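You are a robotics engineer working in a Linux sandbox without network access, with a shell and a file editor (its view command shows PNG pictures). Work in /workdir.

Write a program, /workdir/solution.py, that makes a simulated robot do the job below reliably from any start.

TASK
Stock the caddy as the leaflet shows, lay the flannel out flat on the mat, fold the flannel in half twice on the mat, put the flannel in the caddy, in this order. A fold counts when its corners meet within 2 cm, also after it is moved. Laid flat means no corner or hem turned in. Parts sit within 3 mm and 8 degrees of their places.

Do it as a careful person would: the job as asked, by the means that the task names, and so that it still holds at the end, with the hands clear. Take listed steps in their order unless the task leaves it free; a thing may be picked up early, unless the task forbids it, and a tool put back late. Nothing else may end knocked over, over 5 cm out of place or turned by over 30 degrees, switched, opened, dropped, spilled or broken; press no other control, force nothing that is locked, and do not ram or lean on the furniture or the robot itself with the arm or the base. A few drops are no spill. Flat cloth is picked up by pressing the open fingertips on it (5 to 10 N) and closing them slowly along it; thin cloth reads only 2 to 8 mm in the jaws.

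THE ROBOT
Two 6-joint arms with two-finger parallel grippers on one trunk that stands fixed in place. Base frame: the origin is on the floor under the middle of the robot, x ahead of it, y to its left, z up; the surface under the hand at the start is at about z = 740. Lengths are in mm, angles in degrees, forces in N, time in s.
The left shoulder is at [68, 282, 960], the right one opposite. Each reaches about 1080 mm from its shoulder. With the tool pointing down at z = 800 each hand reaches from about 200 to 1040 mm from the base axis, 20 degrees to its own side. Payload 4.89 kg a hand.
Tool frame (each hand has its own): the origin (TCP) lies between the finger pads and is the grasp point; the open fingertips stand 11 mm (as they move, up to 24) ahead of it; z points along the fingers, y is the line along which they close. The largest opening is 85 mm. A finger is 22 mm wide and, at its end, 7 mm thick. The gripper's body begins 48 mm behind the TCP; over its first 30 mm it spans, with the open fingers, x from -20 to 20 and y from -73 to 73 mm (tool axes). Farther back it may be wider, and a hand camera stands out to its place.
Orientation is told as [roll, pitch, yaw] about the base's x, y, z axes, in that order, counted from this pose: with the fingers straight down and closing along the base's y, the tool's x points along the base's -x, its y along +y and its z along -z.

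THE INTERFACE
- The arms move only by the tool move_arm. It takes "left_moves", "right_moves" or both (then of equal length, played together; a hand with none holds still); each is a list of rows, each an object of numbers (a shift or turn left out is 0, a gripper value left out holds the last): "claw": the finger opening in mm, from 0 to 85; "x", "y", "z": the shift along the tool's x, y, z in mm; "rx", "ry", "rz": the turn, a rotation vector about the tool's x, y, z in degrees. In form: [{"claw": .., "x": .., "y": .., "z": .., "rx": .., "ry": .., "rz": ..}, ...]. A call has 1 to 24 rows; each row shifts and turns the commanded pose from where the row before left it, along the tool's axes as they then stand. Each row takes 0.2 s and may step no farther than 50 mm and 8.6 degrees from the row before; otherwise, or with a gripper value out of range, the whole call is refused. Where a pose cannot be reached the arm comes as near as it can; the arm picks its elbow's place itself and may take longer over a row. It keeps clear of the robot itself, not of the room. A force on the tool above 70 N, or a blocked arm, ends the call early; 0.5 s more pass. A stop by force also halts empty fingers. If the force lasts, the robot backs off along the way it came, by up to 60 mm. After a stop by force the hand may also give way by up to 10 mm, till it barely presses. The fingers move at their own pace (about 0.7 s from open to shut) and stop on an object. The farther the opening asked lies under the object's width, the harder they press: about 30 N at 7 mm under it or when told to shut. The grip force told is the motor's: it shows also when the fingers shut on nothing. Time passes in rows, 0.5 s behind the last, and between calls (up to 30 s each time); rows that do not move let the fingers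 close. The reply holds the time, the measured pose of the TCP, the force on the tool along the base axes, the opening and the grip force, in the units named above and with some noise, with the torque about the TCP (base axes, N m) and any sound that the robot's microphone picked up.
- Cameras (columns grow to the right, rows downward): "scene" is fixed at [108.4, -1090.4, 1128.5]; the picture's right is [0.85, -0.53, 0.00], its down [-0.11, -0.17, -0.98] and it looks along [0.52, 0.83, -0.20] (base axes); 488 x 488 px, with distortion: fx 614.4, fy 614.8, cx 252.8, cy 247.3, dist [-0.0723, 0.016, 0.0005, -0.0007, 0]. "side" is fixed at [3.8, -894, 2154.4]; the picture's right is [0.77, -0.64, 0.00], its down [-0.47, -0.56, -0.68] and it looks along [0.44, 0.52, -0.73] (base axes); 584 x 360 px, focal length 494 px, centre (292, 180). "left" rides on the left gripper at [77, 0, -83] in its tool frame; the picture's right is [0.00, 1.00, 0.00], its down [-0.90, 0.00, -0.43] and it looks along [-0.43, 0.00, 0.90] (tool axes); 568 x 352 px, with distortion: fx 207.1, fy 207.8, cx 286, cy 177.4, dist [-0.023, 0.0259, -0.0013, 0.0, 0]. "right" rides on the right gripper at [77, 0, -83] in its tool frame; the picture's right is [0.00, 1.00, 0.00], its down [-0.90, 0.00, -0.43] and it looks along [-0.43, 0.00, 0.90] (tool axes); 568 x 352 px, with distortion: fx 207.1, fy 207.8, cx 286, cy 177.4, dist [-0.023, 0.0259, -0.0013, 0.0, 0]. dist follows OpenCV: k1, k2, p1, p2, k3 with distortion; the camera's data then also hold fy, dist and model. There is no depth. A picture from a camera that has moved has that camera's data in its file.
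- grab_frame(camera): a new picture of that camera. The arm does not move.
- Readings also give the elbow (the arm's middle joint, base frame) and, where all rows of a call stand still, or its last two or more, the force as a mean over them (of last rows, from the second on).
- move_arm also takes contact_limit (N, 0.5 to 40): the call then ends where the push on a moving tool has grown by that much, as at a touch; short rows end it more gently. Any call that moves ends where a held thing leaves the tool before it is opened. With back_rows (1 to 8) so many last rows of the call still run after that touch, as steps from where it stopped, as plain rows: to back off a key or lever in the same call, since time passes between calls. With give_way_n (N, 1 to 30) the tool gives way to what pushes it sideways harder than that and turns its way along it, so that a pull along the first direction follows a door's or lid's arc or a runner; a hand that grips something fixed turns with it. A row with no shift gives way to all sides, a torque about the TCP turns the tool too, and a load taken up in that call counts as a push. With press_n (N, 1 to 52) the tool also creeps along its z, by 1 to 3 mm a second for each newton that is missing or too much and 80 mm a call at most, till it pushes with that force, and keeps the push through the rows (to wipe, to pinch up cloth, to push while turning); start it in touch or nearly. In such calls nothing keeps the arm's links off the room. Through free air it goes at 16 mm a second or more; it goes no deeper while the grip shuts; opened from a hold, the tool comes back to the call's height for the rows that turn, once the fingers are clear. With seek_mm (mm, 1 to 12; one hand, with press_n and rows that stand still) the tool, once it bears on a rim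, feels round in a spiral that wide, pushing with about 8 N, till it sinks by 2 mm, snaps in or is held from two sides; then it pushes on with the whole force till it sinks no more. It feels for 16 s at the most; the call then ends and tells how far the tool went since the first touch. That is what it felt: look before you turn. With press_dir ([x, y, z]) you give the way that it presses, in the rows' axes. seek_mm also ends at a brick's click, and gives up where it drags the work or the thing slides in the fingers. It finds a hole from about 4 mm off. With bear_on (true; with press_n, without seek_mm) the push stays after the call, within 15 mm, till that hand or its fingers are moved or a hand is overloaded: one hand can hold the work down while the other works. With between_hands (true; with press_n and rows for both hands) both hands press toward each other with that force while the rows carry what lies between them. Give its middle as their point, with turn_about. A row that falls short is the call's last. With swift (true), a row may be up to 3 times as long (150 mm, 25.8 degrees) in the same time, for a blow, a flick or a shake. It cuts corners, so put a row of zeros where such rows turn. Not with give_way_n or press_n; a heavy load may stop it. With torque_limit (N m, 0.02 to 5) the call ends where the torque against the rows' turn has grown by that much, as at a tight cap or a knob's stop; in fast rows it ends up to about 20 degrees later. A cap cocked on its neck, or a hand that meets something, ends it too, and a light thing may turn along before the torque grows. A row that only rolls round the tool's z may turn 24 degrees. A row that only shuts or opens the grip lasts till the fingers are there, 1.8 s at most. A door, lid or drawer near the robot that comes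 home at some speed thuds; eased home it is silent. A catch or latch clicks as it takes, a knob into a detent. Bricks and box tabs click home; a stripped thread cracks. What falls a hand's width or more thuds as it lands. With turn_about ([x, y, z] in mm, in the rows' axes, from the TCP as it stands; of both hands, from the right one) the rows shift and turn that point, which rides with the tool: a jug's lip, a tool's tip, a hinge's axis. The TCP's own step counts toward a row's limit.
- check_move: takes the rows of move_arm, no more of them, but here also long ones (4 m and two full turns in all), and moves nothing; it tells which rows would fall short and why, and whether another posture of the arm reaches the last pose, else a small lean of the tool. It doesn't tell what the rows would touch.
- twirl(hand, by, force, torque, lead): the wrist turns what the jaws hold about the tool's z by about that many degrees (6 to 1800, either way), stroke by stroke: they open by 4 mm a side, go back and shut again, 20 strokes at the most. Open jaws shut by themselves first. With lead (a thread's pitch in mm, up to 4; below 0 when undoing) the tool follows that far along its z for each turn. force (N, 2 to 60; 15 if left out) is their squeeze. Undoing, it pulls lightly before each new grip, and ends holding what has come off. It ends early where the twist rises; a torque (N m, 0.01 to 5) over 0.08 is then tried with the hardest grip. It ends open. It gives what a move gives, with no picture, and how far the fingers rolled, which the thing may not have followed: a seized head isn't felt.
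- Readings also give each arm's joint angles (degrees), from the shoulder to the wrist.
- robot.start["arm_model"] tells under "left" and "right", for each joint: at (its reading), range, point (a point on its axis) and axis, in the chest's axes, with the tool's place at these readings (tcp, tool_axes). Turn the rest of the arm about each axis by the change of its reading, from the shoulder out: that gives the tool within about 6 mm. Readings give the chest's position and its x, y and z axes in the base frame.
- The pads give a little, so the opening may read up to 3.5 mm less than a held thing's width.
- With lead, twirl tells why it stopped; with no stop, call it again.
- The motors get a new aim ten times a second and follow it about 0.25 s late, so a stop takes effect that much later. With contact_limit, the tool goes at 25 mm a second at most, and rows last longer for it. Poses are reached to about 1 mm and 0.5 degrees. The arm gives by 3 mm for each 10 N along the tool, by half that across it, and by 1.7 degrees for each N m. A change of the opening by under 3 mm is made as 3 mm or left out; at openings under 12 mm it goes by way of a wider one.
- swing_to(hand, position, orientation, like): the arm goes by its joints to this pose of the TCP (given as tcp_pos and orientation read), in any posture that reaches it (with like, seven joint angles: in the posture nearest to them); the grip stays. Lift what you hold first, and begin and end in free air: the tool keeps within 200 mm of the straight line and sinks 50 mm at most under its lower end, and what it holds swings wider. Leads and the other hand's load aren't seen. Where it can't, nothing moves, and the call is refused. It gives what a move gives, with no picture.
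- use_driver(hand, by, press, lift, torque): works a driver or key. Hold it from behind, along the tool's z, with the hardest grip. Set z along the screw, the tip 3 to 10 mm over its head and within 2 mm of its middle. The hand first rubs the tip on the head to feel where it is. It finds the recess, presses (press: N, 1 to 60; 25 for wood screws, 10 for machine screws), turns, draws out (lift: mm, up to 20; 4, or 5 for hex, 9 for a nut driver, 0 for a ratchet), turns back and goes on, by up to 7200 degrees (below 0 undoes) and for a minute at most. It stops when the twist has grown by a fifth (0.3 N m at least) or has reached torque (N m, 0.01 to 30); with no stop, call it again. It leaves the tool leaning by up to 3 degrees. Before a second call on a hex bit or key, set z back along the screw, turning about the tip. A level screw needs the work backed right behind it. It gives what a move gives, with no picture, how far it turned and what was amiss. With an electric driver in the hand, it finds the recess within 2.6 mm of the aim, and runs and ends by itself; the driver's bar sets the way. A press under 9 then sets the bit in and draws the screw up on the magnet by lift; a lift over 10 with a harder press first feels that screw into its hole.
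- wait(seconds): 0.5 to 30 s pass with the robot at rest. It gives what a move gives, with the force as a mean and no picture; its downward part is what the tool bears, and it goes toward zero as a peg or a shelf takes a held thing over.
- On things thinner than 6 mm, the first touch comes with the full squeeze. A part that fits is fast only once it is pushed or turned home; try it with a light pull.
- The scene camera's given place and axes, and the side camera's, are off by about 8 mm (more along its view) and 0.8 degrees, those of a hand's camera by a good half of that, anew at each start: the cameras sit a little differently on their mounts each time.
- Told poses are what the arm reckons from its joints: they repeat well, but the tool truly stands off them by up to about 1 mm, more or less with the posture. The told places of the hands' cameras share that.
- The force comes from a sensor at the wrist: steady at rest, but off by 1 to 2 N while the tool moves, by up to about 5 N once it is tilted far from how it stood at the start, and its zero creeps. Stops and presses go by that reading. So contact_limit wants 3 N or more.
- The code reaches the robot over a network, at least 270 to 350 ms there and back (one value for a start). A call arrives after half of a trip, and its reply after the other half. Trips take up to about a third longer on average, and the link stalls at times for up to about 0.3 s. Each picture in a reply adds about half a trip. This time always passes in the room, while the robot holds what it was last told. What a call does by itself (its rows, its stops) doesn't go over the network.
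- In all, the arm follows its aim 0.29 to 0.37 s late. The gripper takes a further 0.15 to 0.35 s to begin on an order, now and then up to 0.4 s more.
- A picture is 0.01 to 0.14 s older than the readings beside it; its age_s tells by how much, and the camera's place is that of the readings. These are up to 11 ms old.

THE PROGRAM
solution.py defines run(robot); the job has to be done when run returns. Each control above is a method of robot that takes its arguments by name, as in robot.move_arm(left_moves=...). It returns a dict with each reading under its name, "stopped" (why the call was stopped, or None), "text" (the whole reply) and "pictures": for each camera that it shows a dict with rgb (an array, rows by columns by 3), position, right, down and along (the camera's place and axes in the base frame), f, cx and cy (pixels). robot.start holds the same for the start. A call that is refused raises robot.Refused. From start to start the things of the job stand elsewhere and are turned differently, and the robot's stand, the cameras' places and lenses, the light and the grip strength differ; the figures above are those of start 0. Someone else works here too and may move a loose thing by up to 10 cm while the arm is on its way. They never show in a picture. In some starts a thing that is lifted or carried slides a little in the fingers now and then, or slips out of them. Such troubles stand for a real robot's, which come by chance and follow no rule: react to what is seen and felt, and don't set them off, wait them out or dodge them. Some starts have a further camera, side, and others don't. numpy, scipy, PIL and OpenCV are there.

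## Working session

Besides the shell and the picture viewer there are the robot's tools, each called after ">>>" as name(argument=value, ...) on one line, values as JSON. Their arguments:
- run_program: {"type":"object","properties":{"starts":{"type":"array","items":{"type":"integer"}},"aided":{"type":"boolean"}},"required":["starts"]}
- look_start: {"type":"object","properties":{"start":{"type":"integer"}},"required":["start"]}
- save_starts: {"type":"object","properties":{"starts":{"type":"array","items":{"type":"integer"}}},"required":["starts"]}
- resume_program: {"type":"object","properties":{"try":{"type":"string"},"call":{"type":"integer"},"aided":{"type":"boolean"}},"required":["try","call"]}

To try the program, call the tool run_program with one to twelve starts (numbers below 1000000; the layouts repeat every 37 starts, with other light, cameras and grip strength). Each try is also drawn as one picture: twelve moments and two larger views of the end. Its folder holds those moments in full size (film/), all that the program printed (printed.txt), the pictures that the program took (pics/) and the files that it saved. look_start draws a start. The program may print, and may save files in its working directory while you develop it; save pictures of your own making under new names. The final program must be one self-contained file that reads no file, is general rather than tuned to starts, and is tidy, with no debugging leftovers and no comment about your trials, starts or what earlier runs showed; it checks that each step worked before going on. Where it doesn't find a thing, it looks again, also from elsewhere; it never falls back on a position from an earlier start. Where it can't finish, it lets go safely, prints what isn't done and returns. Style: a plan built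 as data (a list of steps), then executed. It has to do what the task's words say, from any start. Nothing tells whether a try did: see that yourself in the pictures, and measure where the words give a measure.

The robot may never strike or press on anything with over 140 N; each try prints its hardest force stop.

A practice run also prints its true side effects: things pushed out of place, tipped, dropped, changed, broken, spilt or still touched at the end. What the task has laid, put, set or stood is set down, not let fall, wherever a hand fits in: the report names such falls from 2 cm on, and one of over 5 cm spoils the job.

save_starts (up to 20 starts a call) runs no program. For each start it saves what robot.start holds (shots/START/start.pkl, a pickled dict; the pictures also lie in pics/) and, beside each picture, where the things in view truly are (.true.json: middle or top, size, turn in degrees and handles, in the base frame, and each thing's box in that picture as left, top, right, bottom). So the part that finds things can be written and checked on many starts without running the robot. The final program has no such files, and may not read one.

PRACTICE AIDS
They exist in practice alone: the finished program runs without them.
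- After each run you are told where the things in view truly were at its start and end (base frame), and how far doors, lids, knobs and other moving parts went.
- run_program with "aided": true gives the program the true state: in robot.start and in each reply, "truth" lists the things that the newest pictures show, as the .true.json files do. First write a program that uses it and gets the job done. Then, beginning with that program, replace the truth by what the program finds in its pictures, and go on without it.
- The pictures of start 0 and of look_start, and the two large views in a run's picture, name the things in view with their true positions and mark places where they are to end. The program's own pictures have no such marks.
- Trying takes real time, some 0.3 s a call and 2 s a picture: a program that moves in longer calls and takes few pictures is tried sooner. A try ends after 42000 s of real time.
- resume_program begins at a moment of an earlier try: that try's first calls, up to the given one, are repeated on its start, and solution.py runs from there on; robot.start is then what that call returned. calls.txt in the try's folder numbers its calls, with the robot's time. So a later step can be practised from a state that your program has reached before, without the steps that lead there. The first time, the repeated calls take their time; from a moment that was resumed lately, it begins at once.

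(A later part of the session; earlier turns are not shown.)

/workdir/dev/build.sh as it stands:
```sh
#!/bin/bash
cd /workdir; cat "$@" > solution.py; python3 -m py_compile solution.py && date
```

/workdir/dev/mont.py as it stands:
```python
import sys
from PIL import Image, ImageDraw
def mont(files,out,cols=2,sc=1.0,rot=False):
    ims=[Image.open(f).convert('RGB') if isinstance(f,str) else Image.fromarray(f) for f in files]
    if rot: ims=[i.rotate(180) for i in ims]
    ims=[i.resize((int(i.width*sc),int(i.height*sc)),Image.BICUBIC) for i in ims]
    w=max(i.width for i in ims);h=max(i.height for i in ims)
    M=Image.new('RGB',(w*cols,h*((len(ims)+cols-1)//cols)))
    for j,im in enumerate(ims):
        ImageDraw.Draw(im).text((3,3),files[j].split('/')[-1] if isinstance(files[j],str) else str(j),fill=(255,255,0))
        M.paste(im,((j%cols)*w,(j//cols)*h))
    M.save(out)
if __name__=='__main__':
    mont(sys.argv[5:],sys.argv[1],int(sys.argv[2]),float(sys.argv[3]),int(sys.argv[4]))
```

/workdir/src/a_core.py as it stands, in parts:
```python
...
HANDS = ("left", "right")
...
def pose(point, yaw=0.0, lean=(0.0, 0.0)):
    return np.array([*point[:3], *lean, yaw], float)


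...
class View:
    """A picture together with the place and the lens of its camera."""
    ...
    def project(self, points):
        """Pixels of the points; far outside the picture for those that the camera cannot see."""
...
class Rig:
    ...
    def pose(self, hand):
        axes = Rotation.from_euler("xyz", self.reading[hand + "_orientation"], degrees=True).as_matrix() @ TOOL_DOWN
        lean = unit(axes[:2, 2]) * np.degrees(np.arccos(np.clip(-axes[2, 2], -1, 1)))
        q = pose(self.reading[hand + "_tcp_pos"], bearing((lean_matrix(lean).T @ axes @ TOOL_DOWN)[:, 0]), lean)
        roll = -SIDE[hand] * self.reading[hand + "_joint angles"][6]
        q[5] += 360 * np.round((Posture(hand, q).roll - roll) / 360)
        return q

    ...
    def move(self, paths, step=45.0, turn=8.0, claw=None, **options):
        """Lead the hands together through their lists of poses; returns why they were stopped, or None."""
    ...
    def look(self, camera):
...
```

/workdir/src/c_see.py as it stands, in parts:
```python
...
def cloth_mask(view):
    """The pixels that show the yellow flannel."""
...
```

```bash
cd /workdir; cut -c1-200 runs/011_start1/log.txt | grep -v ASTRAY | grep -v "n [0-9]*   [LR]"; cat > dev/pz.py <<'EOF'
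import sys,pickle
sys.path.insert(0,'/workdir/dev')
from mont import mont
import numpy as np
from PIL import Image, ImageDraw
# zoom on the finger region of hand pictures
a=sys.argv
P=pickle.load(open(f'/workdir/runs/{a[1]}/pics.pkl','rb'))
idx=[]
for t in a[2].split(','):
    if '-' in t: x,y=t.split('-'); idx+=list(range(int(x),int(y)+1))
    else: idx.append(int(t))
ims=[]
for i in idx:
    if i>=len(P): continue
    im=Image.fromarray(P[i]['rgb']).rotate(180).crop((182,90,382,240)).resize((360,270),Image.BICUBIC)
    ImageDraw.Draw(im).text((3,15),f"{i} {P[i]['cam']}",fill=(255,0,0))
    ims.append(np.array(im))
mont(ims,'v/a.png',int(a[3]) if len(a)>3 else 3,1)
EOF
python3 dev/pz.py 011_start1 2-4,6-8,10-16 3
```

```text
   pic 0 left [[631, 133, 741], [649, 428, 768], [936, 442, 752], [943, 132, 746]] 768.0 0.98
   pic 1 left [[631, 133, 741], [649, 428, 768], [936, 442, 752], [943, 132, 746]] 768.0 0.98
g 9 corner [943. 132. 746.] p [946. 141.]
   t 123.0 w 16 n 6 {'press_n': 7, 'press_dir': [-0.020951944821727655, 0.06653556670985918, 0.9975640502598243]}  L [943.4 143.7 767.9   3.4  -0.7  89.8] F[-2.8  0.9  6. ] o1.9 g29.3
   pic 2 left [[634, 127, 742], [650, 428, 767], [937, 441, 752], [945, 132, 746]] 767.0 0.97
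   pic 3 left [[639, 124, 743], [652, 427, 765], [941, 433, 752], [940, 132, 767]] 767.0 0.97
   pic 4 left [[640, 123, 743], [652, 427, 765], [941, 433, 752], [953, 128, 749]] 765.0 0.97
   pic 5 left [[640, 123, 743], [652, 427, 765], [941, 433, 752], [953, 128, 749]] 765.0 0.97
g 14 corner [953. 128. 749.] p [952. 137.]
   t 140.7 w 53 n 6 {'press_n': 7, 'press_dir': [-0.03161041403540794, 0.09963423787838832, 0.9945218953682732]}  L [950.1 137.7 768.4   5.9  -1.6  89.9] F[-2.2  1.5  6.6] o3.7 g4.7
   pic 6 left [[645, 119, 743], [654, 425, 766], [941, 434, 752], [953, 130, 750]] 766.0 0.97
   pic 7 left [[647, 117, 743], [656, 423, 765], [945, 432, 752], [948, 129, 771]] 771.0 0.97
   pic 8 left [[649, 115, 743], [656, 421, 766], [945, 432, 752], [947, 123, 751]] 766.0 0.96
   pic 9 left [[649, 115, 743], [656, 421, 766], [945, 432, 752], [947, 123, 751]] 766.0 0.96
g 20 corner [947. 123. 751.] p [943. 132.]
   t 153.7 w 15 n 6 {'press_n': 7, 'press_dir': [-0.021630371188094386, 0.06631811721905333, 0.9975640502598243]}  L [941.3 131.7 767.6   3.7  -1.4  89.9] F[-1.9  1.1  6.9] o1.9 g29.7
   pic 10 left [[653, 113, 743], [661, 418, 765], [950, 425, 752], [943, 125, 749]] 765.0 0.95
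   pic 11 left [[653, 113, 743], [661, 418, 765], [951, 423, 752], [938, 125, 770]] 774.0 0.95
   pic 12 left [[653, 112, 743], [661, 418, 765], [951, 423, 752], [953, 132, 754]] 765.0 0.96
   t 170.6 w 20 n 6 {'press_n': 7, 'press_dir': [-0.0, -0.0, 1.0]}  L [800.  420.  767.3   0.4  -0.2 -89.9] F[-1.6  0.8  5.9] o0.0 g18.0
   pic 13 left [[653, 112, 743], [665, 420, 765], [951, 424, 752], [953, 132, 754]] 765.0 0.95
   t 172.3 w 7 n 1  stopped in row 1 (left hand): the held thing left the tool; the commanded pose is now the measured one L [799.5 419.9 794.1   0.4  -0.2 -89.9] F[ 0.1  0.2 -1.1] o0.0 g18.6
   pic 14 left [[653, 112, 743], [665, 419, 766], [951, 423, 752], [953, 132, 754]] 766.0 0.95
   t 187.4 w 13 n 5 {'press_n': 5}  L [801.  420.3 766.7  -0.    0.2 -89.9] F[0.5 0.8 3. ] o33.5 g0.0
   pic 15 left [[653, 112, 743], [665, 419, 766], [951, 423, 752], [953, 132, 754]] 766.0 0.95
   pic 16 left [[653, 112, 743], [665, 419, 766], [951, 423, 752], [953, 132, 754]] 766.0 0.95
   pic 17 left [[653, 112, 743], [665, 419, 766], [951, 423, 752], [953, 132, 754]] 766.0 0.95
```

View /workdir/v/a.png

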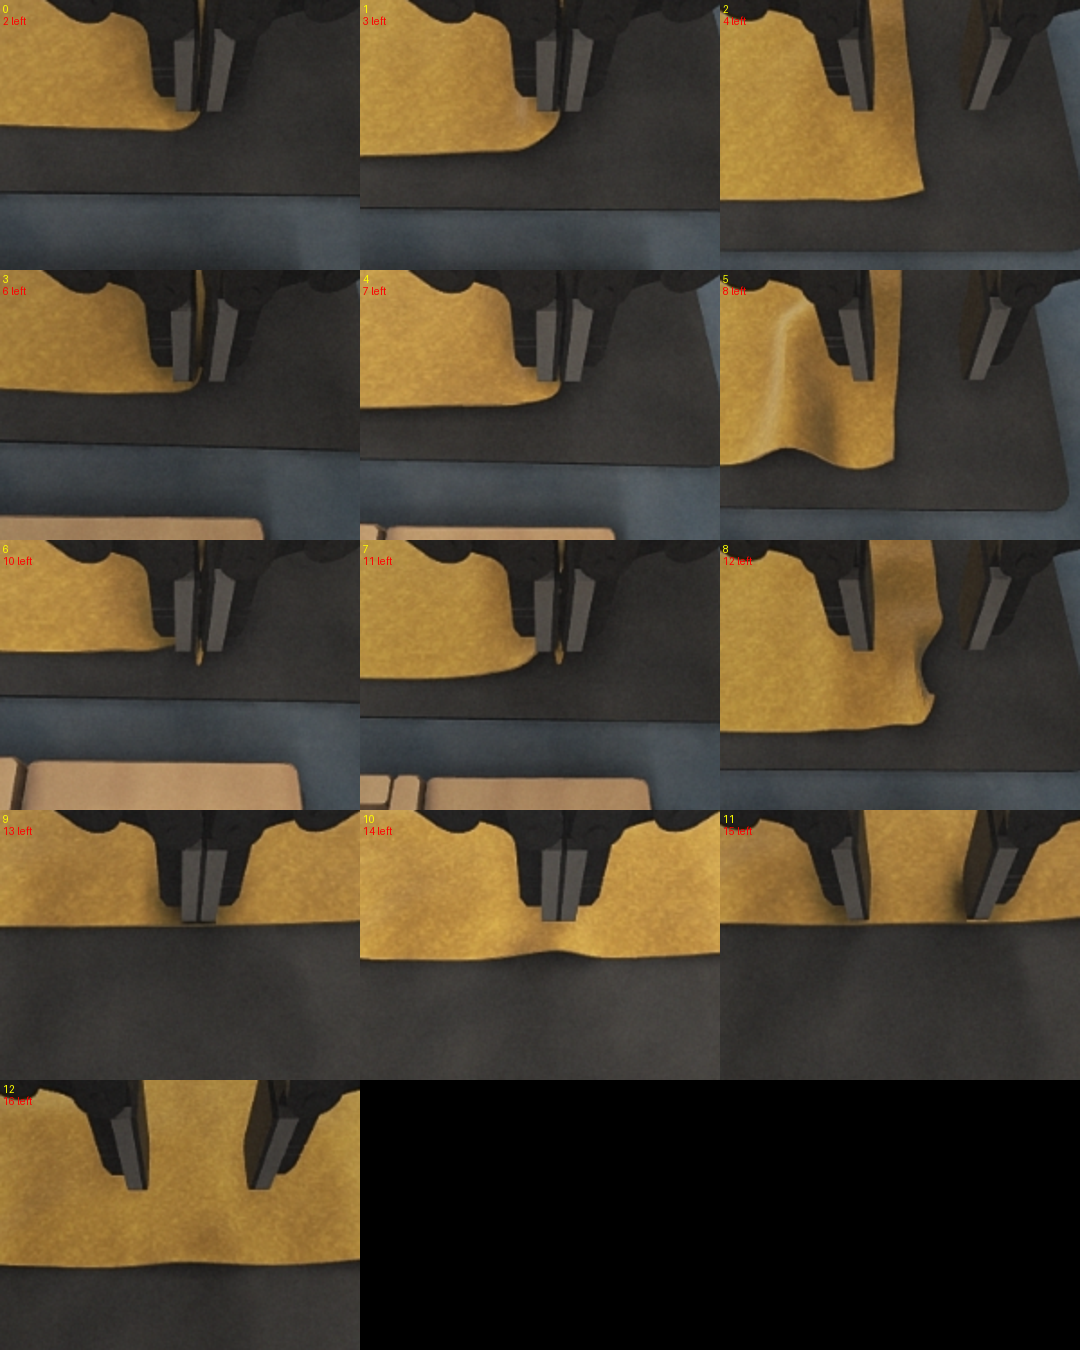

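```bash
cd /workdir && cat > dev/lib.py <<'EOF'
import os,sys,pickle
sys.path.insert(0,'/workdir/dev')
from mont import mont
def load(*files):
    g={}
    cwd=os.getcwd(); os.chdir('/tmp')
    exec(compile("\n".join(open('/workdir/'+f).read() for f in files),'sol','exec'),g)
    os.chdir(cwd)
    return g
def pics(run): return pickle.load(open(f'/workdir/runs/{run}/pics.pkl','rb'))
def corners(p):
    import numpy as np
    return np.array([t for t in p['truth'] if t['name']=='flannel'][0]['own_corners'])
EOF
cat > dev/t1.py <<'EOF'
from lib import *
globals().update(load('src/a_core.py','src/c_see.py'))
ims=[]
for s in (0,1,3,8,14,17):
    P=pics(f'007_start{s}')
    for i in (3,4,5):
        v=View(P[i]); cs=corners(P[i]); low=cs[np.argmin(cs[:,2])]
        u=v.project(low).astype(int)
        m=cloth_mask(v)
        pad=lambda a: np.pad(a,((60,60),(60,60),(0,0)))[u[1]+60-70:u[1]+60+20,u[0]+60-40:u[0]+60+40]
        im=v.rgb.copy()
        a=cv2.resize(pad(im)[::-1,::-1] if 0 else np.pad(im,((80,80),(80,80),(0,0)))[u[1]+80-20:u[1]+80+70,u[0]+80-40:u[0]+80+40][::-1,::-1],None,fx=3,fy=3,interpolation=cv2.INTER_NEAREST)
        mm=cv2.resize(np.pad(m,80)[u[1]+80-20:u[1]+80+70,u[0]+80-40:u[0]+80+40][::-1,::-1].astype(np.uint8),None,fx=3,fy=3,interpolation=cv2.INTER_NEAREST)
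        a=np.ascontiguousarray(a)
        cv2.drawContours(a,cv2.findContours(mm,cv2.RETR_LIST,cv2.CHAIN_APPROX_NONE)[0],-1,(255,0,255),1)
        cv2.circle(a,(118,208),4,(0,255,0),1)
        ims.append(a)
mont(ims,'/workdir/v/a.png',6,1)
EOF
cd dev && python3 t1.py
```

```text
(no output)
```

View /workdir/v/a.png

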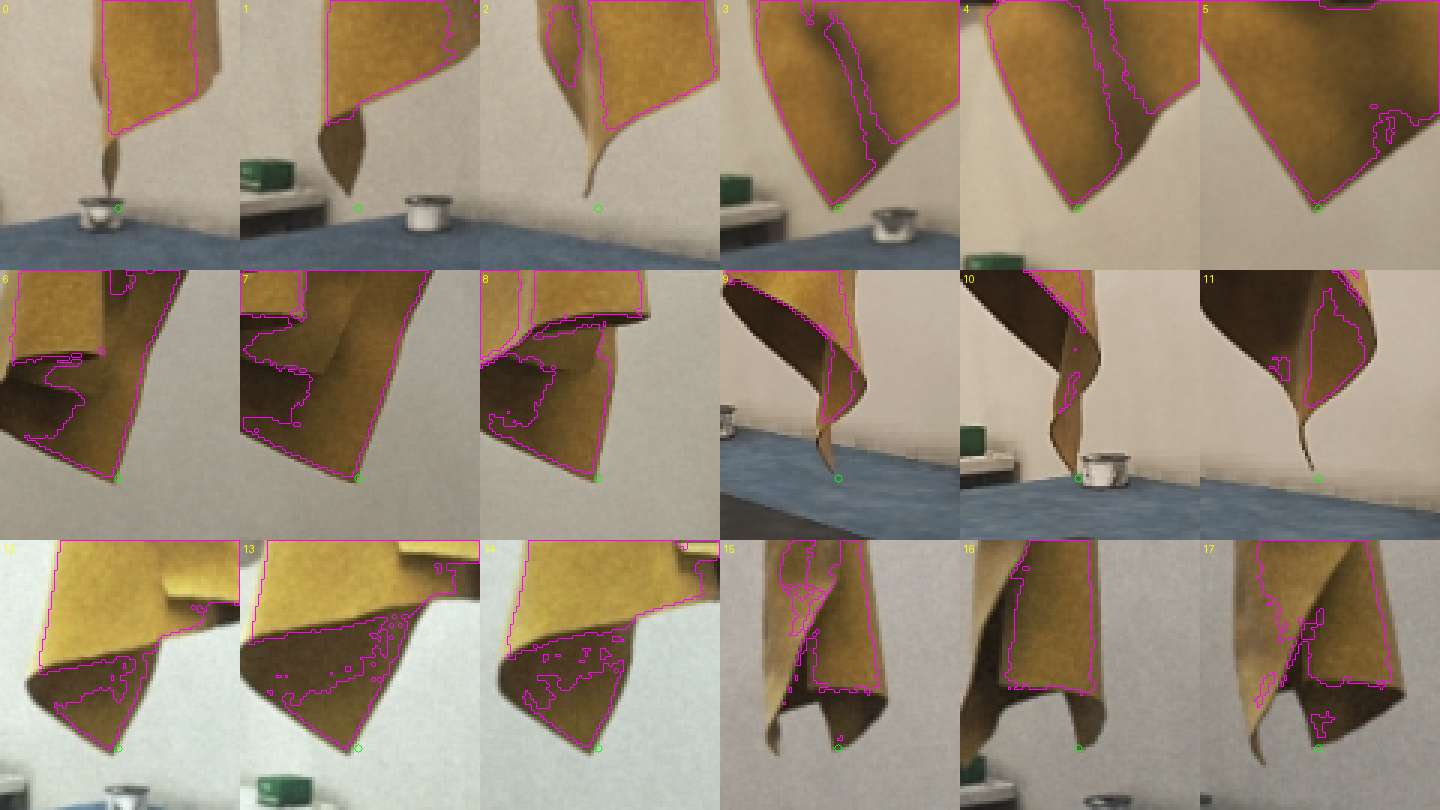

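```bash
cd /workdir && ls runs/006_start0 runs/005_start0; for r in runs/006_start0 runs/005_start0; do ls $r/pics | tr '\n' ' '; echo; done; grep -v "^   t" runs/006_start0/log.txt | cut -c1-160 | head -30
```

```text
runs/005_start0:
calls.txt
film
film.png
log.pkl
pics
printed.txt
solution.py

runs/006_start0:
calls.txt
film
film.png
log.pkl
log.txt
pics
printed.txt
solution.py
000_left.json 000_left.png 000_right.json 000_right.png 000_scene.json 000_scene.png 000_side.json 000_side.png 003_left.json 003_left.png 006_left.json 006_left.png 010_right.json 010_right.png 011_scene.json 011_scene.png 013_right.json 013_right.png 014_scene.json 014_scene.png 018_scene.json 018_scene.png 019_left.json 019_left.png 022_left.json 022_left.png 
000_left.json 000_left.png 000_right.json 000_right.png 000_scene.json 000_scene.png 000_side.json 000_side.png 003_left.json 003_left.png 006_left.json 006_left.png 008_left.json 008_left.png 009_scene.json 009_scene.png 011_left.json 011_left.png 012_scene.json 012_scene.png 013_side.json 013_side.png 015_right.json 015_right.png 018_right.json 018_right.png 019_scene.json 019_scene.png 
  t 2.6 wall 4.1 None [] ('l', [653.9, 215.0, 830.0], [0.2, 0.0, 69.9], [0.1, -0.1, 0.6], 60.5, 0.1)
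  t 4.2 wall 4.4 None [] ('l', [654.5, 215.0, 771.9], [-0.2, 0.2, 70.3], [-0.9, 0.1, 0.0], 60.5, 0.2)
  grab left  wall 3.3 ['stopped', 'text', 'taken', 'truth']
  t 14.4 wall 81.9 None [] ('l', [654.6, 215.1, 766.0], [-0.2, -0.1, 70.0], [0.2, -1.6, 6.1], 3.6, 5.7)
  grab left  wall 3.3 ['stopped', 'text', 'taken', 'truth']
  t 16.9 wall 18.8 None [] ('l', [653.7, 214.9, 896.8], [-0.1, -0.1, 70.0], [-0.6, -0.6, -0.9], 3.6, 5.5)
  t 20.8 wall 41.5 None [] ('l', [750.9, 250.9, 1218.9], [-0.3, 0.2, 0.1], [-0.5, 0.1, -1.2], 3.6, 5.4) ('r', [599.5, -0.7, 950.2], [178.9, -80.2, -119.2], [-0.
  grab right  wall 3.4 ['stopped', 'text', 'taken', 'truth']
  TRUE [[778.0, 305.0, 809.0], [755.0, 283.0, 923.0], [752.0, 252.0, 1196.0], [739.0, 208.0, 982.0]] 1212.0 0.09
  t 25.1 wall 23.6 None [] ('l', [749.8, 249.4, 1220.3], [0.1, 0.0, 89.9], [0.1, -0.1, -0.5], 3.6, 5.4)
  grab right  wall 2.6 ['stopped', 'text', 'taken', 'truth']
  TRUE [[706.0, 289.0, 807.0], [717.0, 262.0, 925.0], [749.0, 250.0, 1198.0], [792.0, 234.0, 982.0]] 1213.0 0.09
  t 28.5 wall 18.0 None [] ('l', [882.4, 425.8, 1170.3], [0.0, -20.2, 45.1], [0.3, -0.1, -1.4], 3.6, 5.8) ('r', [500.6, -200.0, 998.6], [-0.1, -60.3, 40.6], [0.
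  t 33.2 wall 39.4 None [] ('l', [632.7, 155.4, 775.7], [0.2, 0.1, 44.9], [-0.3, 0.6, 0.2], 3.6, 5.4)
  TRUE [[889.0, 491.0, 743.0], [784.0, 347.0, 746.0], [633.0, 157.0, 753.0], [840.0, 298.0, 743.0]] 782.0 0.39
  grab left  wall 4.9 ['stopped', 'text', 'taken', 'truth']
  t 35.9 wall 11.5 None [] ('l', [632.7, 155.4, 775.6], [0.2, 0.1, 44.9], [-0.4, 0.6, 0.2], 30.2, 0.2)
  t 38.5 wall 4.8 None [] ('l', [802.1, 304.4, 1000.1], [-0.2, -0.2, 0.1], [-0.1, -0.1, -0.3], 30.2, 0.1)
  TRUE [[889.0, 491.0, 743.0], [784.0, 348.0, 746.0], [621.0, 163.0, 743.0], [840.0, 298.0, 743.0]] 782.0 0.39
```

```bash
cd /workdir && python3 dev/mont.py v/a.png 3 0.9 1 $(for s in 0 10 11 14 2 20 22 5; do ls runs/006_start$s/pics/*left.png | tail -1; done); for s in 0 10 11 14 2 20 22 5; do grep TRUE runs/006_start$s/log.txt | tail -1; done
```

```text
  TRUE [[889.0, 491.0, 743.0], [784.0, 348.0, 746.0], [621.0, 163.0, 743.0], [840.0, 298.0, 743.0]] 782.0 0.39
  TRUE [[822.0, 451.0, 746.0], [773.0, 359.0, 750.0], [625.0, 150.0, 767.0], [806.0, 280.0, 743.0]] 780.0 0.34
  TRUE [[802.0, 506.0, 743.0], [807.0, 455.0, 743.0], [610.0, 279.0, 744.0], [823.0, 360.0, 743.0]] 780.0 0.33
  TRUE [[595.0, 113.0, 779.0], [718.0, 264.0, 743.0], [898.0, 381.0, 743.0], [841.0, 284.0, 765.0]] 779.0 0.39
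  TRUE [[624.0, 36.0, 773.0], [761.0, 236.0, 770.0], [911.0, 313.0, 743.0], [723.0, 228.0, 743.0]] 779.0 0.35
  TRUE [[845.0, 472.0, 743.0], [837.0, 376.0, 745.0], [625.0, 211.0, 743.0], [743.0, 257.0, 743.0]] 772.0 0.37
  TRUE [[623.0, 114.0, 743.0], [776.0, 347.0, 748.0], [807.0, 436.0, 743.0], [810.0, 259.0, 761.0]] 777.0 0.4
```

View /workdir/v/a.png

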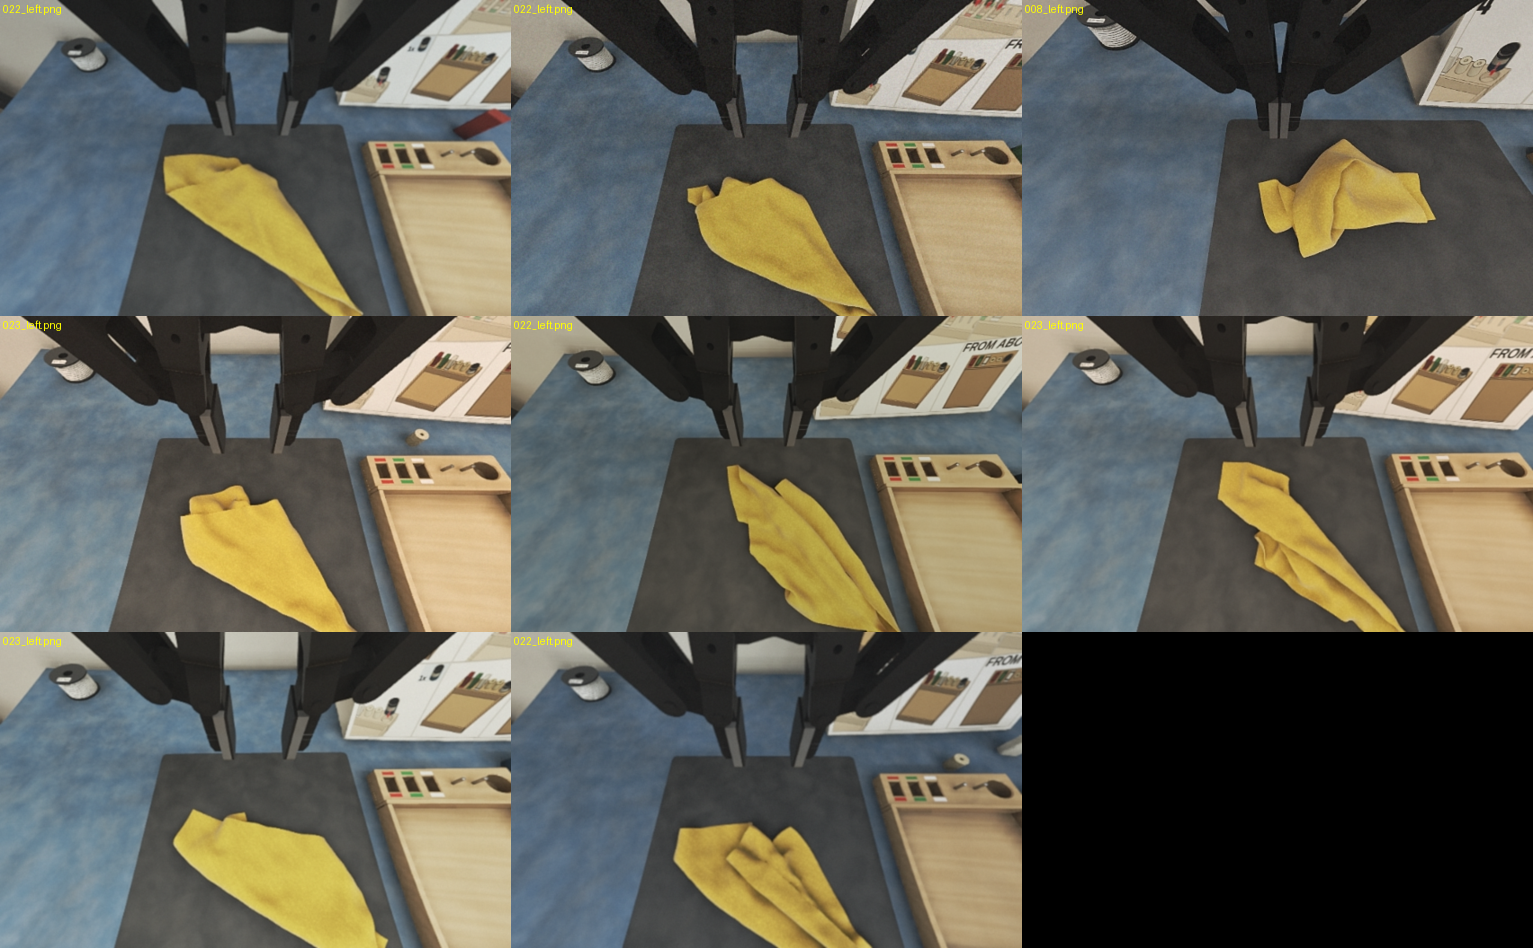

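```bash
cd /workdir && python3 -c "
import cv2; print(cv2.__version__, hasattr(cv2,'SIFT_create'))"
cat > dev/exp3.py <<'EOF'


def job(rig):
    base = {"left": np.array([730., 250, 0]), "right": np.array([730., -170, 0])}
    stations = [((0, 0, 1000), 0, (0, 0)), ((20, -90, 960), 55, (0, 18)), ((30, -30, 930), 100, (0, 0)), ((-70, 0, 930), 0, (32, 0)),
                ((20, 90, 960), -55, (0, -18)), ((30, 30, 930), -100, (0, 0)), ((60, 0, 960), 0, (-15, 0))]
    for off, yaw, lean in stations:
        rig.move({h: [pose(base[h] + off, yaw, lean)] for h in HANDS})
        rig.look("left"), rig.look("right")
EOF
dev/build.sh src/a_core.py src/c_see.py dev/xc.py dev/exp3.py
```

```text
4.12.0 True
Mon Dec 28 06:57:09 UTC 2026
```

>>> run_program(starts=[0,3,8,14,20,22], aided=true)

```text
start 0: the program ran to its end; ended at 27 s after 22 calls; force stops 0; side effects: none; picture: runs/012_start0/film.png
truly, at the start (base frame, mm): red compound stick middle [948.0, -148.0, 771.0], turned -65.0 degrees; green compound stick middle [664.0, -268.0, 771.0], turned -72.0 degrees; white compound stick middle [961.0, -320.0, 771.0], turned -30.0 degrees; felt drum middle [656.0, -342.0, 754.0], turned 177.0 degrees; felt drum middle [773.0, -389.0, 754.0], turned -153.0 degrees; polish pot middle [752.0, -249.0, 764.0], turned 49.0 degrees; flannel middle [728.0, 316.0, 763.0], its own corners [[791.0, 393.0, 751.0], [718.0, 330.0, 743.0], [642.0, 215.0, 743.0], [773.0, 291.0, 744.0]], 18% lying open; mat top [783.0, 305.0, 742.0], turned -90.0 degrees; caddy top [731.0, -40.0, 746.0], turned -90.0 degrees; polishing caddy middle [763.0, -40.0, 764.0], turned -90.0 degrees
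truly, at the end (base frame, mm): red compound stick middle [948.0, -148.0, 771.0], turned -65.0 degrees; green compound stick middle [664.0, -268.0, 771.0], turned -72.0 degrees; white compound stick middle [961.0, -320.0, 771.0], turned -30.0 degrees; felt drum middle [656.0, -342.0, 754.0], turned 177.0 degrees; felt drum middle [773.0, -389.0, 754.0], turned -153.0 degrees; polish pot middle [752.0, -249.0, 764.0], turned 49.0 degrees; flannel middle [728.0, 316.0, 763.0], its own corners [[791.0, 393.0, 751.0], [718.0, 330.0, 743.0], [642.0, 215.0, 743.0], [773.0, 291.0, 744.0]], 18% lying open; mat top [783.0, 305.0, 742.0], turned -90.0 degrees; caddy top [731.0, -40.0, 746.0], turned -90.0 degrees; polishing caddy middle [763.0, -40.0, 764.0], turned -90.0 degrees; caddy leaflet middle [1114.0, -112.0, 873.0], turned -93.0 degrees

start 3: the program ran to its end; ended at 29 s after 22 calls; force stops 0; side effects: none; picture: runs/012_start3/film.png
truly, at the start (base frame, mm): red compound stick middle [770.0, -435.0, 771.0], turned 160.0 degrees; green compound stick middle [851.0, -343.0, 771.0], turned 53.0 degrees; white compound stick middle [952.0, -244.0, 771.0], turned 60.0 degrees; felt drum middle [963.0, -360.0, 754.0], turned 2.0 degrees; felt drum middle [755.0, -335.0, 754.0], turned 123.0 degrees; polish pot middle [648.0, -392.0, 764.0], turned 54.0 degrees; flannel middle [764.0, 173.0, 764.0], its own corners [[806.0, 266.0, 753.0], [748.0, 191.0, 743.0], [727.0, 62.0, 743.0], [804.0, 160.0, 743.0]], 18% lying open; mat top [783.0, 205.0, 742.0], turned -90.0 degrees; caddy top [731.0, -140.0, 746.0], turned -90.0 degrees; polishing caddy middle [763.0, -140.0, 764.0], turned -90.0 degrees
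truly, at the end (base frame, mm): red compound stick middle [770.0, -435.0, 771.0], turned 160.0 degrees; green compound stick middle [851.0, -343.0, 771.0], turned 53.0 degrees; white compound stick middle [952.0, -244.0, 771.0], turned 60.0 degrees; felt drum middle [963.0, -360.0, 754.0], turned 2.0 degrees; felt drum middle [755.0, -335.0, 754.0], turned 123.0 degrees; polish pot middle [648.0, -392.0, 764.0], turned 54.0 degrees; flannel middle [764.0, 173.0, 764.0], its own corners [[806.0, 266.0, 753.0], [748.0, 191.0, 743.0], [727.0, 62.0, 743.0], [804.0, 160.0, 743.0]], 18% lying open; mat top [783.0, 205.0, 742.0], turned -90.0 degrees; caddy top [731.0, -140.0, 746.0], turned -90.0 degrees; polishing caddy middle [763.0, -140.0, 764.0], turned -90.0 degrees; caddy leaflet middle [1125.0, -123.0, 873.0], turned -83.0 degrees

start 8: the program ran to its end; ended at 31 s after 22 calls; force stops 0; side effects: none; picture: runs/012_start8/film.png
truly, at the start (base frame, mm): red compound stick middle [827.0, -92.0, 771.0], turned -80.0 degrees; green compound stick middle [737.0, -181.0, 771.0], turned -111.0 degrees; white compound stick middle [885.0, -123.0, 771.0], turned 94.0 degrees; felt drum middle [794.0, -160.0, 754.0], turned 139.0 degrees; felt drum middle [881.0, -254.0, 754.0], turned 50.0 degrees; polish pot middle [786.0, -233.0, 764.0], turned -90.0 degrees; flannel middle [879.0, 391.0, 764.0], its own corners [[884.0, 495.0, 754.0], [864.0, 398.0, 743.0], [881.0, 261.0, 743.0], [936.0, 411.0, 743.0]], 18% lying open; mat top [833.0, 405.0, 742.0], turned -90.0 degrees; caddy top [781.0, 60.0, 746.0], turned -90.0 degrees; polishing caddy middle [813.0, 60.0, 764.0], turned -90.0 degrees
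truly, at the end (base frame, mm): red compound stick middle [827.0, -92.0, 771.0], turned -80.0 degrees; green compound stick middle [737.0, -181.0, 771.0], turned -111.0 degrees; white compound stick middle [885.0, -123.0, 771.0], turned 94.0 degrees; felt drum middle [794.0, -160.0, 754.0], turned 139.0 degrees; felt drum middle [881.0, -254.0, 754.0], turned 50.0 degrees; polish pot middle [786.0, -233.0, 764.0], turned -90.0 degrees; flannel middle [879.0, 391.0, 764.0], its own corners [[884.0, 495.0, 754.0], [864.0, 398.0, 743.0], [881.0, 261.0, 743.0], [936.0, 411.0, 743.0]], 18% lying open; mat top [833.0, 405.0, 742.0], turned -90.0 degrees; caddy top [781.0, 60.0, 746.0], turned -90.0 degrees; polishing caddy middle [813.0, 60.0, 764.0], turned -90.0 degrees; caddy leaflet middle [1186.0, 94.0, 873.0], turned -87.0 degrees

start 14: the program ran to its end; ended at 30 s after 22 calls; force stops 0; side effects: none; picture: runs/012_start14/film.png
truly, at the start (base frame, mm): red compound stick middle [765.0, -190.0, 771.0], turned 119.0 degrees; green compound stick middle [936.0, -215.0, 771.0], turned 173.0 degrees; white compound stick middle [850.0, -142.0, 771.0], turned -179.0 degrees; felt drum middle [709.0, -111.0, 754.0], turned -52.0 degrees; felt drum middle [964.0, 49.0, 754.0], turned -66.0 degrees; polish pot middle [636.0, -166.0, 764.0], turned -57.0 degrees; flannel middle [760.0, 459.0, 763.0], its own corners [[814.0, 535.0, 763.0], [750.0, 480.0, 743.0], [666.0, 360.0, 743.0], [806.0, 437.0, 743.0]], 19% lying open; mat top [783.0, 405.0, 742.0], turned -90.0 degrees; caddy top [731.0, 60.0, 746.0], turned -90.0 degrees; polishing caddy middle [763.0, 60.0, 764.0], turned -90.0 degrees
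truly, at the end (base frame, mm): red compound stick middle [765.0, -190.0, 771.0], turned 119.0 degrees; green compound stick middle [936.0, -215.0, 771.0], turned 173.0 degrees; white compound stick middle [850.0, -142.0, 771.0], turned -179.0 degrees; felt drum middle [709.0, -111.0, 754.0], turned -52.0 degrees; felt drum middle [964.0, 49.0, 754.0], turned -66.0 degrees; polish pot middle [636.0, -166.0, 764.0], turned -57.0 degrees; flannel middle [760.0, 459.0, 763.0], its own corners [[814.0, 535.0, 763.0], [750.0, 480.0, 743.0], [666.0, 360.0, 743.0], [806.0, 437.0, 743.0]], 19% lying open; mat top [783.0, 405.0, 742.0], turned -90.0 degrees; caddy top [731.0, 60.0, 746.0], turned -90.0 degrees; polishing caddy middle [763.0, 60.0, 764.0], turned -90.0 degrees; caddy leaflet middle [1124.0, 10.0, 873.0], turned -97.0 degrees

start 20: the program ran to its end; ended at 35 s after 22 calls; force stops 0; side effects: none; picture: runs/012_start20/film.png
truly, at the start (base frame, mm): red compound stick middle [789.0, -297.0, 771.0], turned 78.0 degrees; green compound stick middle [650.0, -383.0, 771.0], turned 150.0 degrees; white compound stick middle [828.0, -352.0, 771.0], turned -36.0 degrees; felt drum middle [799.0, -447.0, 754.0], turned -85.0 degrees; felt drum middle [868.0, -289.0, 754.0], turned -11.0 degrees; polish pot middle [944.0, -417.0, 764.0], turned 130.0 degrees; flannel middle [751.0, 234.0, 762.0], its own corners [[795.0, 332.0, 755.0], [741.0, 258.0, 743.0], [693.0, 115.0, 743.0], [795.0, 231.0, 743.0]], 19% lying open; mat top [783.0, 205.0, 742.0], turned -90.0 degrees; caddy top [731.0, -140.0, 746.0], turned -90.0 degrees
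truly, at the end (base frame, mm): red compound stick middle [789.0, -297.0, 771.0], turned 78.0 degrees; green compound stick middle [650.0, -383.0, 771.0], turned 150.0 degrees; white compound stick middle [828.0, -352.0, 771.0], turned -36.0 degrees; felt drum middle [799.0, -447.0, 754.0], turned -85.0 degrees; felt drum middle [868.0, -289.0, 754.0], turned -11.0 degrees; polish pot middle [944.0, -417.0, 764.0], turned 130.0 degrees; flannel middle [751.0, 234.0, 762.0], its own corners [[795.0, 332.0, 755.0], [741.0, 258.0, 743.0], [693.0, 115.0, 743.0], [795.0, 231.0, 743.0]], 19% lying open; mat top [783.0, 205.0, 742.0], turned -90.0 degrees; caddy top [731.0, -140.0, 746.0], turned -90.0 degrees; polishing caddy middle [763.0, -140.0, 764.0], turned -90.0 degrees; caddy leaflet middle [1111.0, -127.0, 873.0], turned -99.0 degrees

start 22: the program ran to its end; ended at 33 s after 22 calls; force stops 0; side effects: none; picture: runs/012_start22/film.png
truly, at the start (base frame, mm): red compound stick middle [874.0, -180.0, 771.0], turned -31.0 degrees; green compound stick middle [812.0, -205.0, 771.0], turned 54.0 degrees; white compound stick middle [932.0, -219.0, 771.0], turned 63.0 degrees; felt drum middle [717.0, -195.0, 754.0], turned 131.0 degrees; felt drum middle [781.0, -280.0, 754.0], turned 156.0 degrees; polish pot middle [929.0, -160.0, 764.0], turned -155.0 degrees; flannel middle [753.0, 362.0, 762.0], its own corners [[818.0, 441.0, 753.0], [743.0, 384.0, 743.0], [687.0, 276.0, 743.0], [784.0, 315.0, 743.0]], 18% lying open; mat top [783.0, 355.0, 742.0], turned -90.0 degrees; caddy top [731.0, 10.0, 746.0], turned -90.0 degrees
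truly, at the end (base frame, mm): red compound stick middle [874.0, -180.0, 771.0], turned -31.0 degrees; green compound stick middle [812.0, -205.0, 771.0], turned 54.0 degrees; white compound stick middle [932.0, -219.0, 771.0], turned 63.0 degrees; felt drum middle [717.0, -195.0, 754.0], turned 131.0 degrees; felt drum middle [781.0, -280.0, 754.0], turned 156.0 degrees; polish pot middle [929.0, -160.0, 764.0], turned -155.0 degrees; flannel middle [753.0, 362.0, 762.0], its own corners [[818.0, 441.0, 753.0], [743.0, 384.0, 743.0], [687.0, 276.0, 743.0], [784.0, 315.0, 743.0]], 18% lying open; caddy top [731.0, 10.0, 746.0], turned -90.0 degrees; polishing caddy middle [763.0, 10.0, 764.0], turned -90.0 degrees; caddy leaflet middle [1095.0, -61.0, 873.0], turned -92.0 degrees
```

```bash
cd /workdir; grep -h "ASTRAY" runs/012*/log.txt | cut -c1-250 | head -5; grep "^   t" runs/012_start0/log.txt | cut -c1-60; python3 dev/pm.py 012_start8 0-13 4 0.65
```

```text
   t 2.7 w 3 n 3   L [ 729.8  250.1 1000.1   -0.1    0.     
   t 6.3 w 5 n 8   L [749.8 159.9 959.3  -0.   18.2  55. ] F
   t 9.6 w 5 n 7   L [760.1 220.1 930.2  -0.    0.2  99.9] F
   t 14.2 w 7 n 14   L [659.7 249.7 930.6  32.   -0.2  -0.1]
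   t 17.9 w 4 n 9   L [748.7 339.9 960.3  -0.1 -18.1 -55.1] 
   t 21.2 w 4 n 7   L [ 759.5  280.1  929.9    0.1    0.2 -1
   t 25.6 w 6 n 13   L [789.5 250.1 960.1 -15.2   0.1  -0.1]
```

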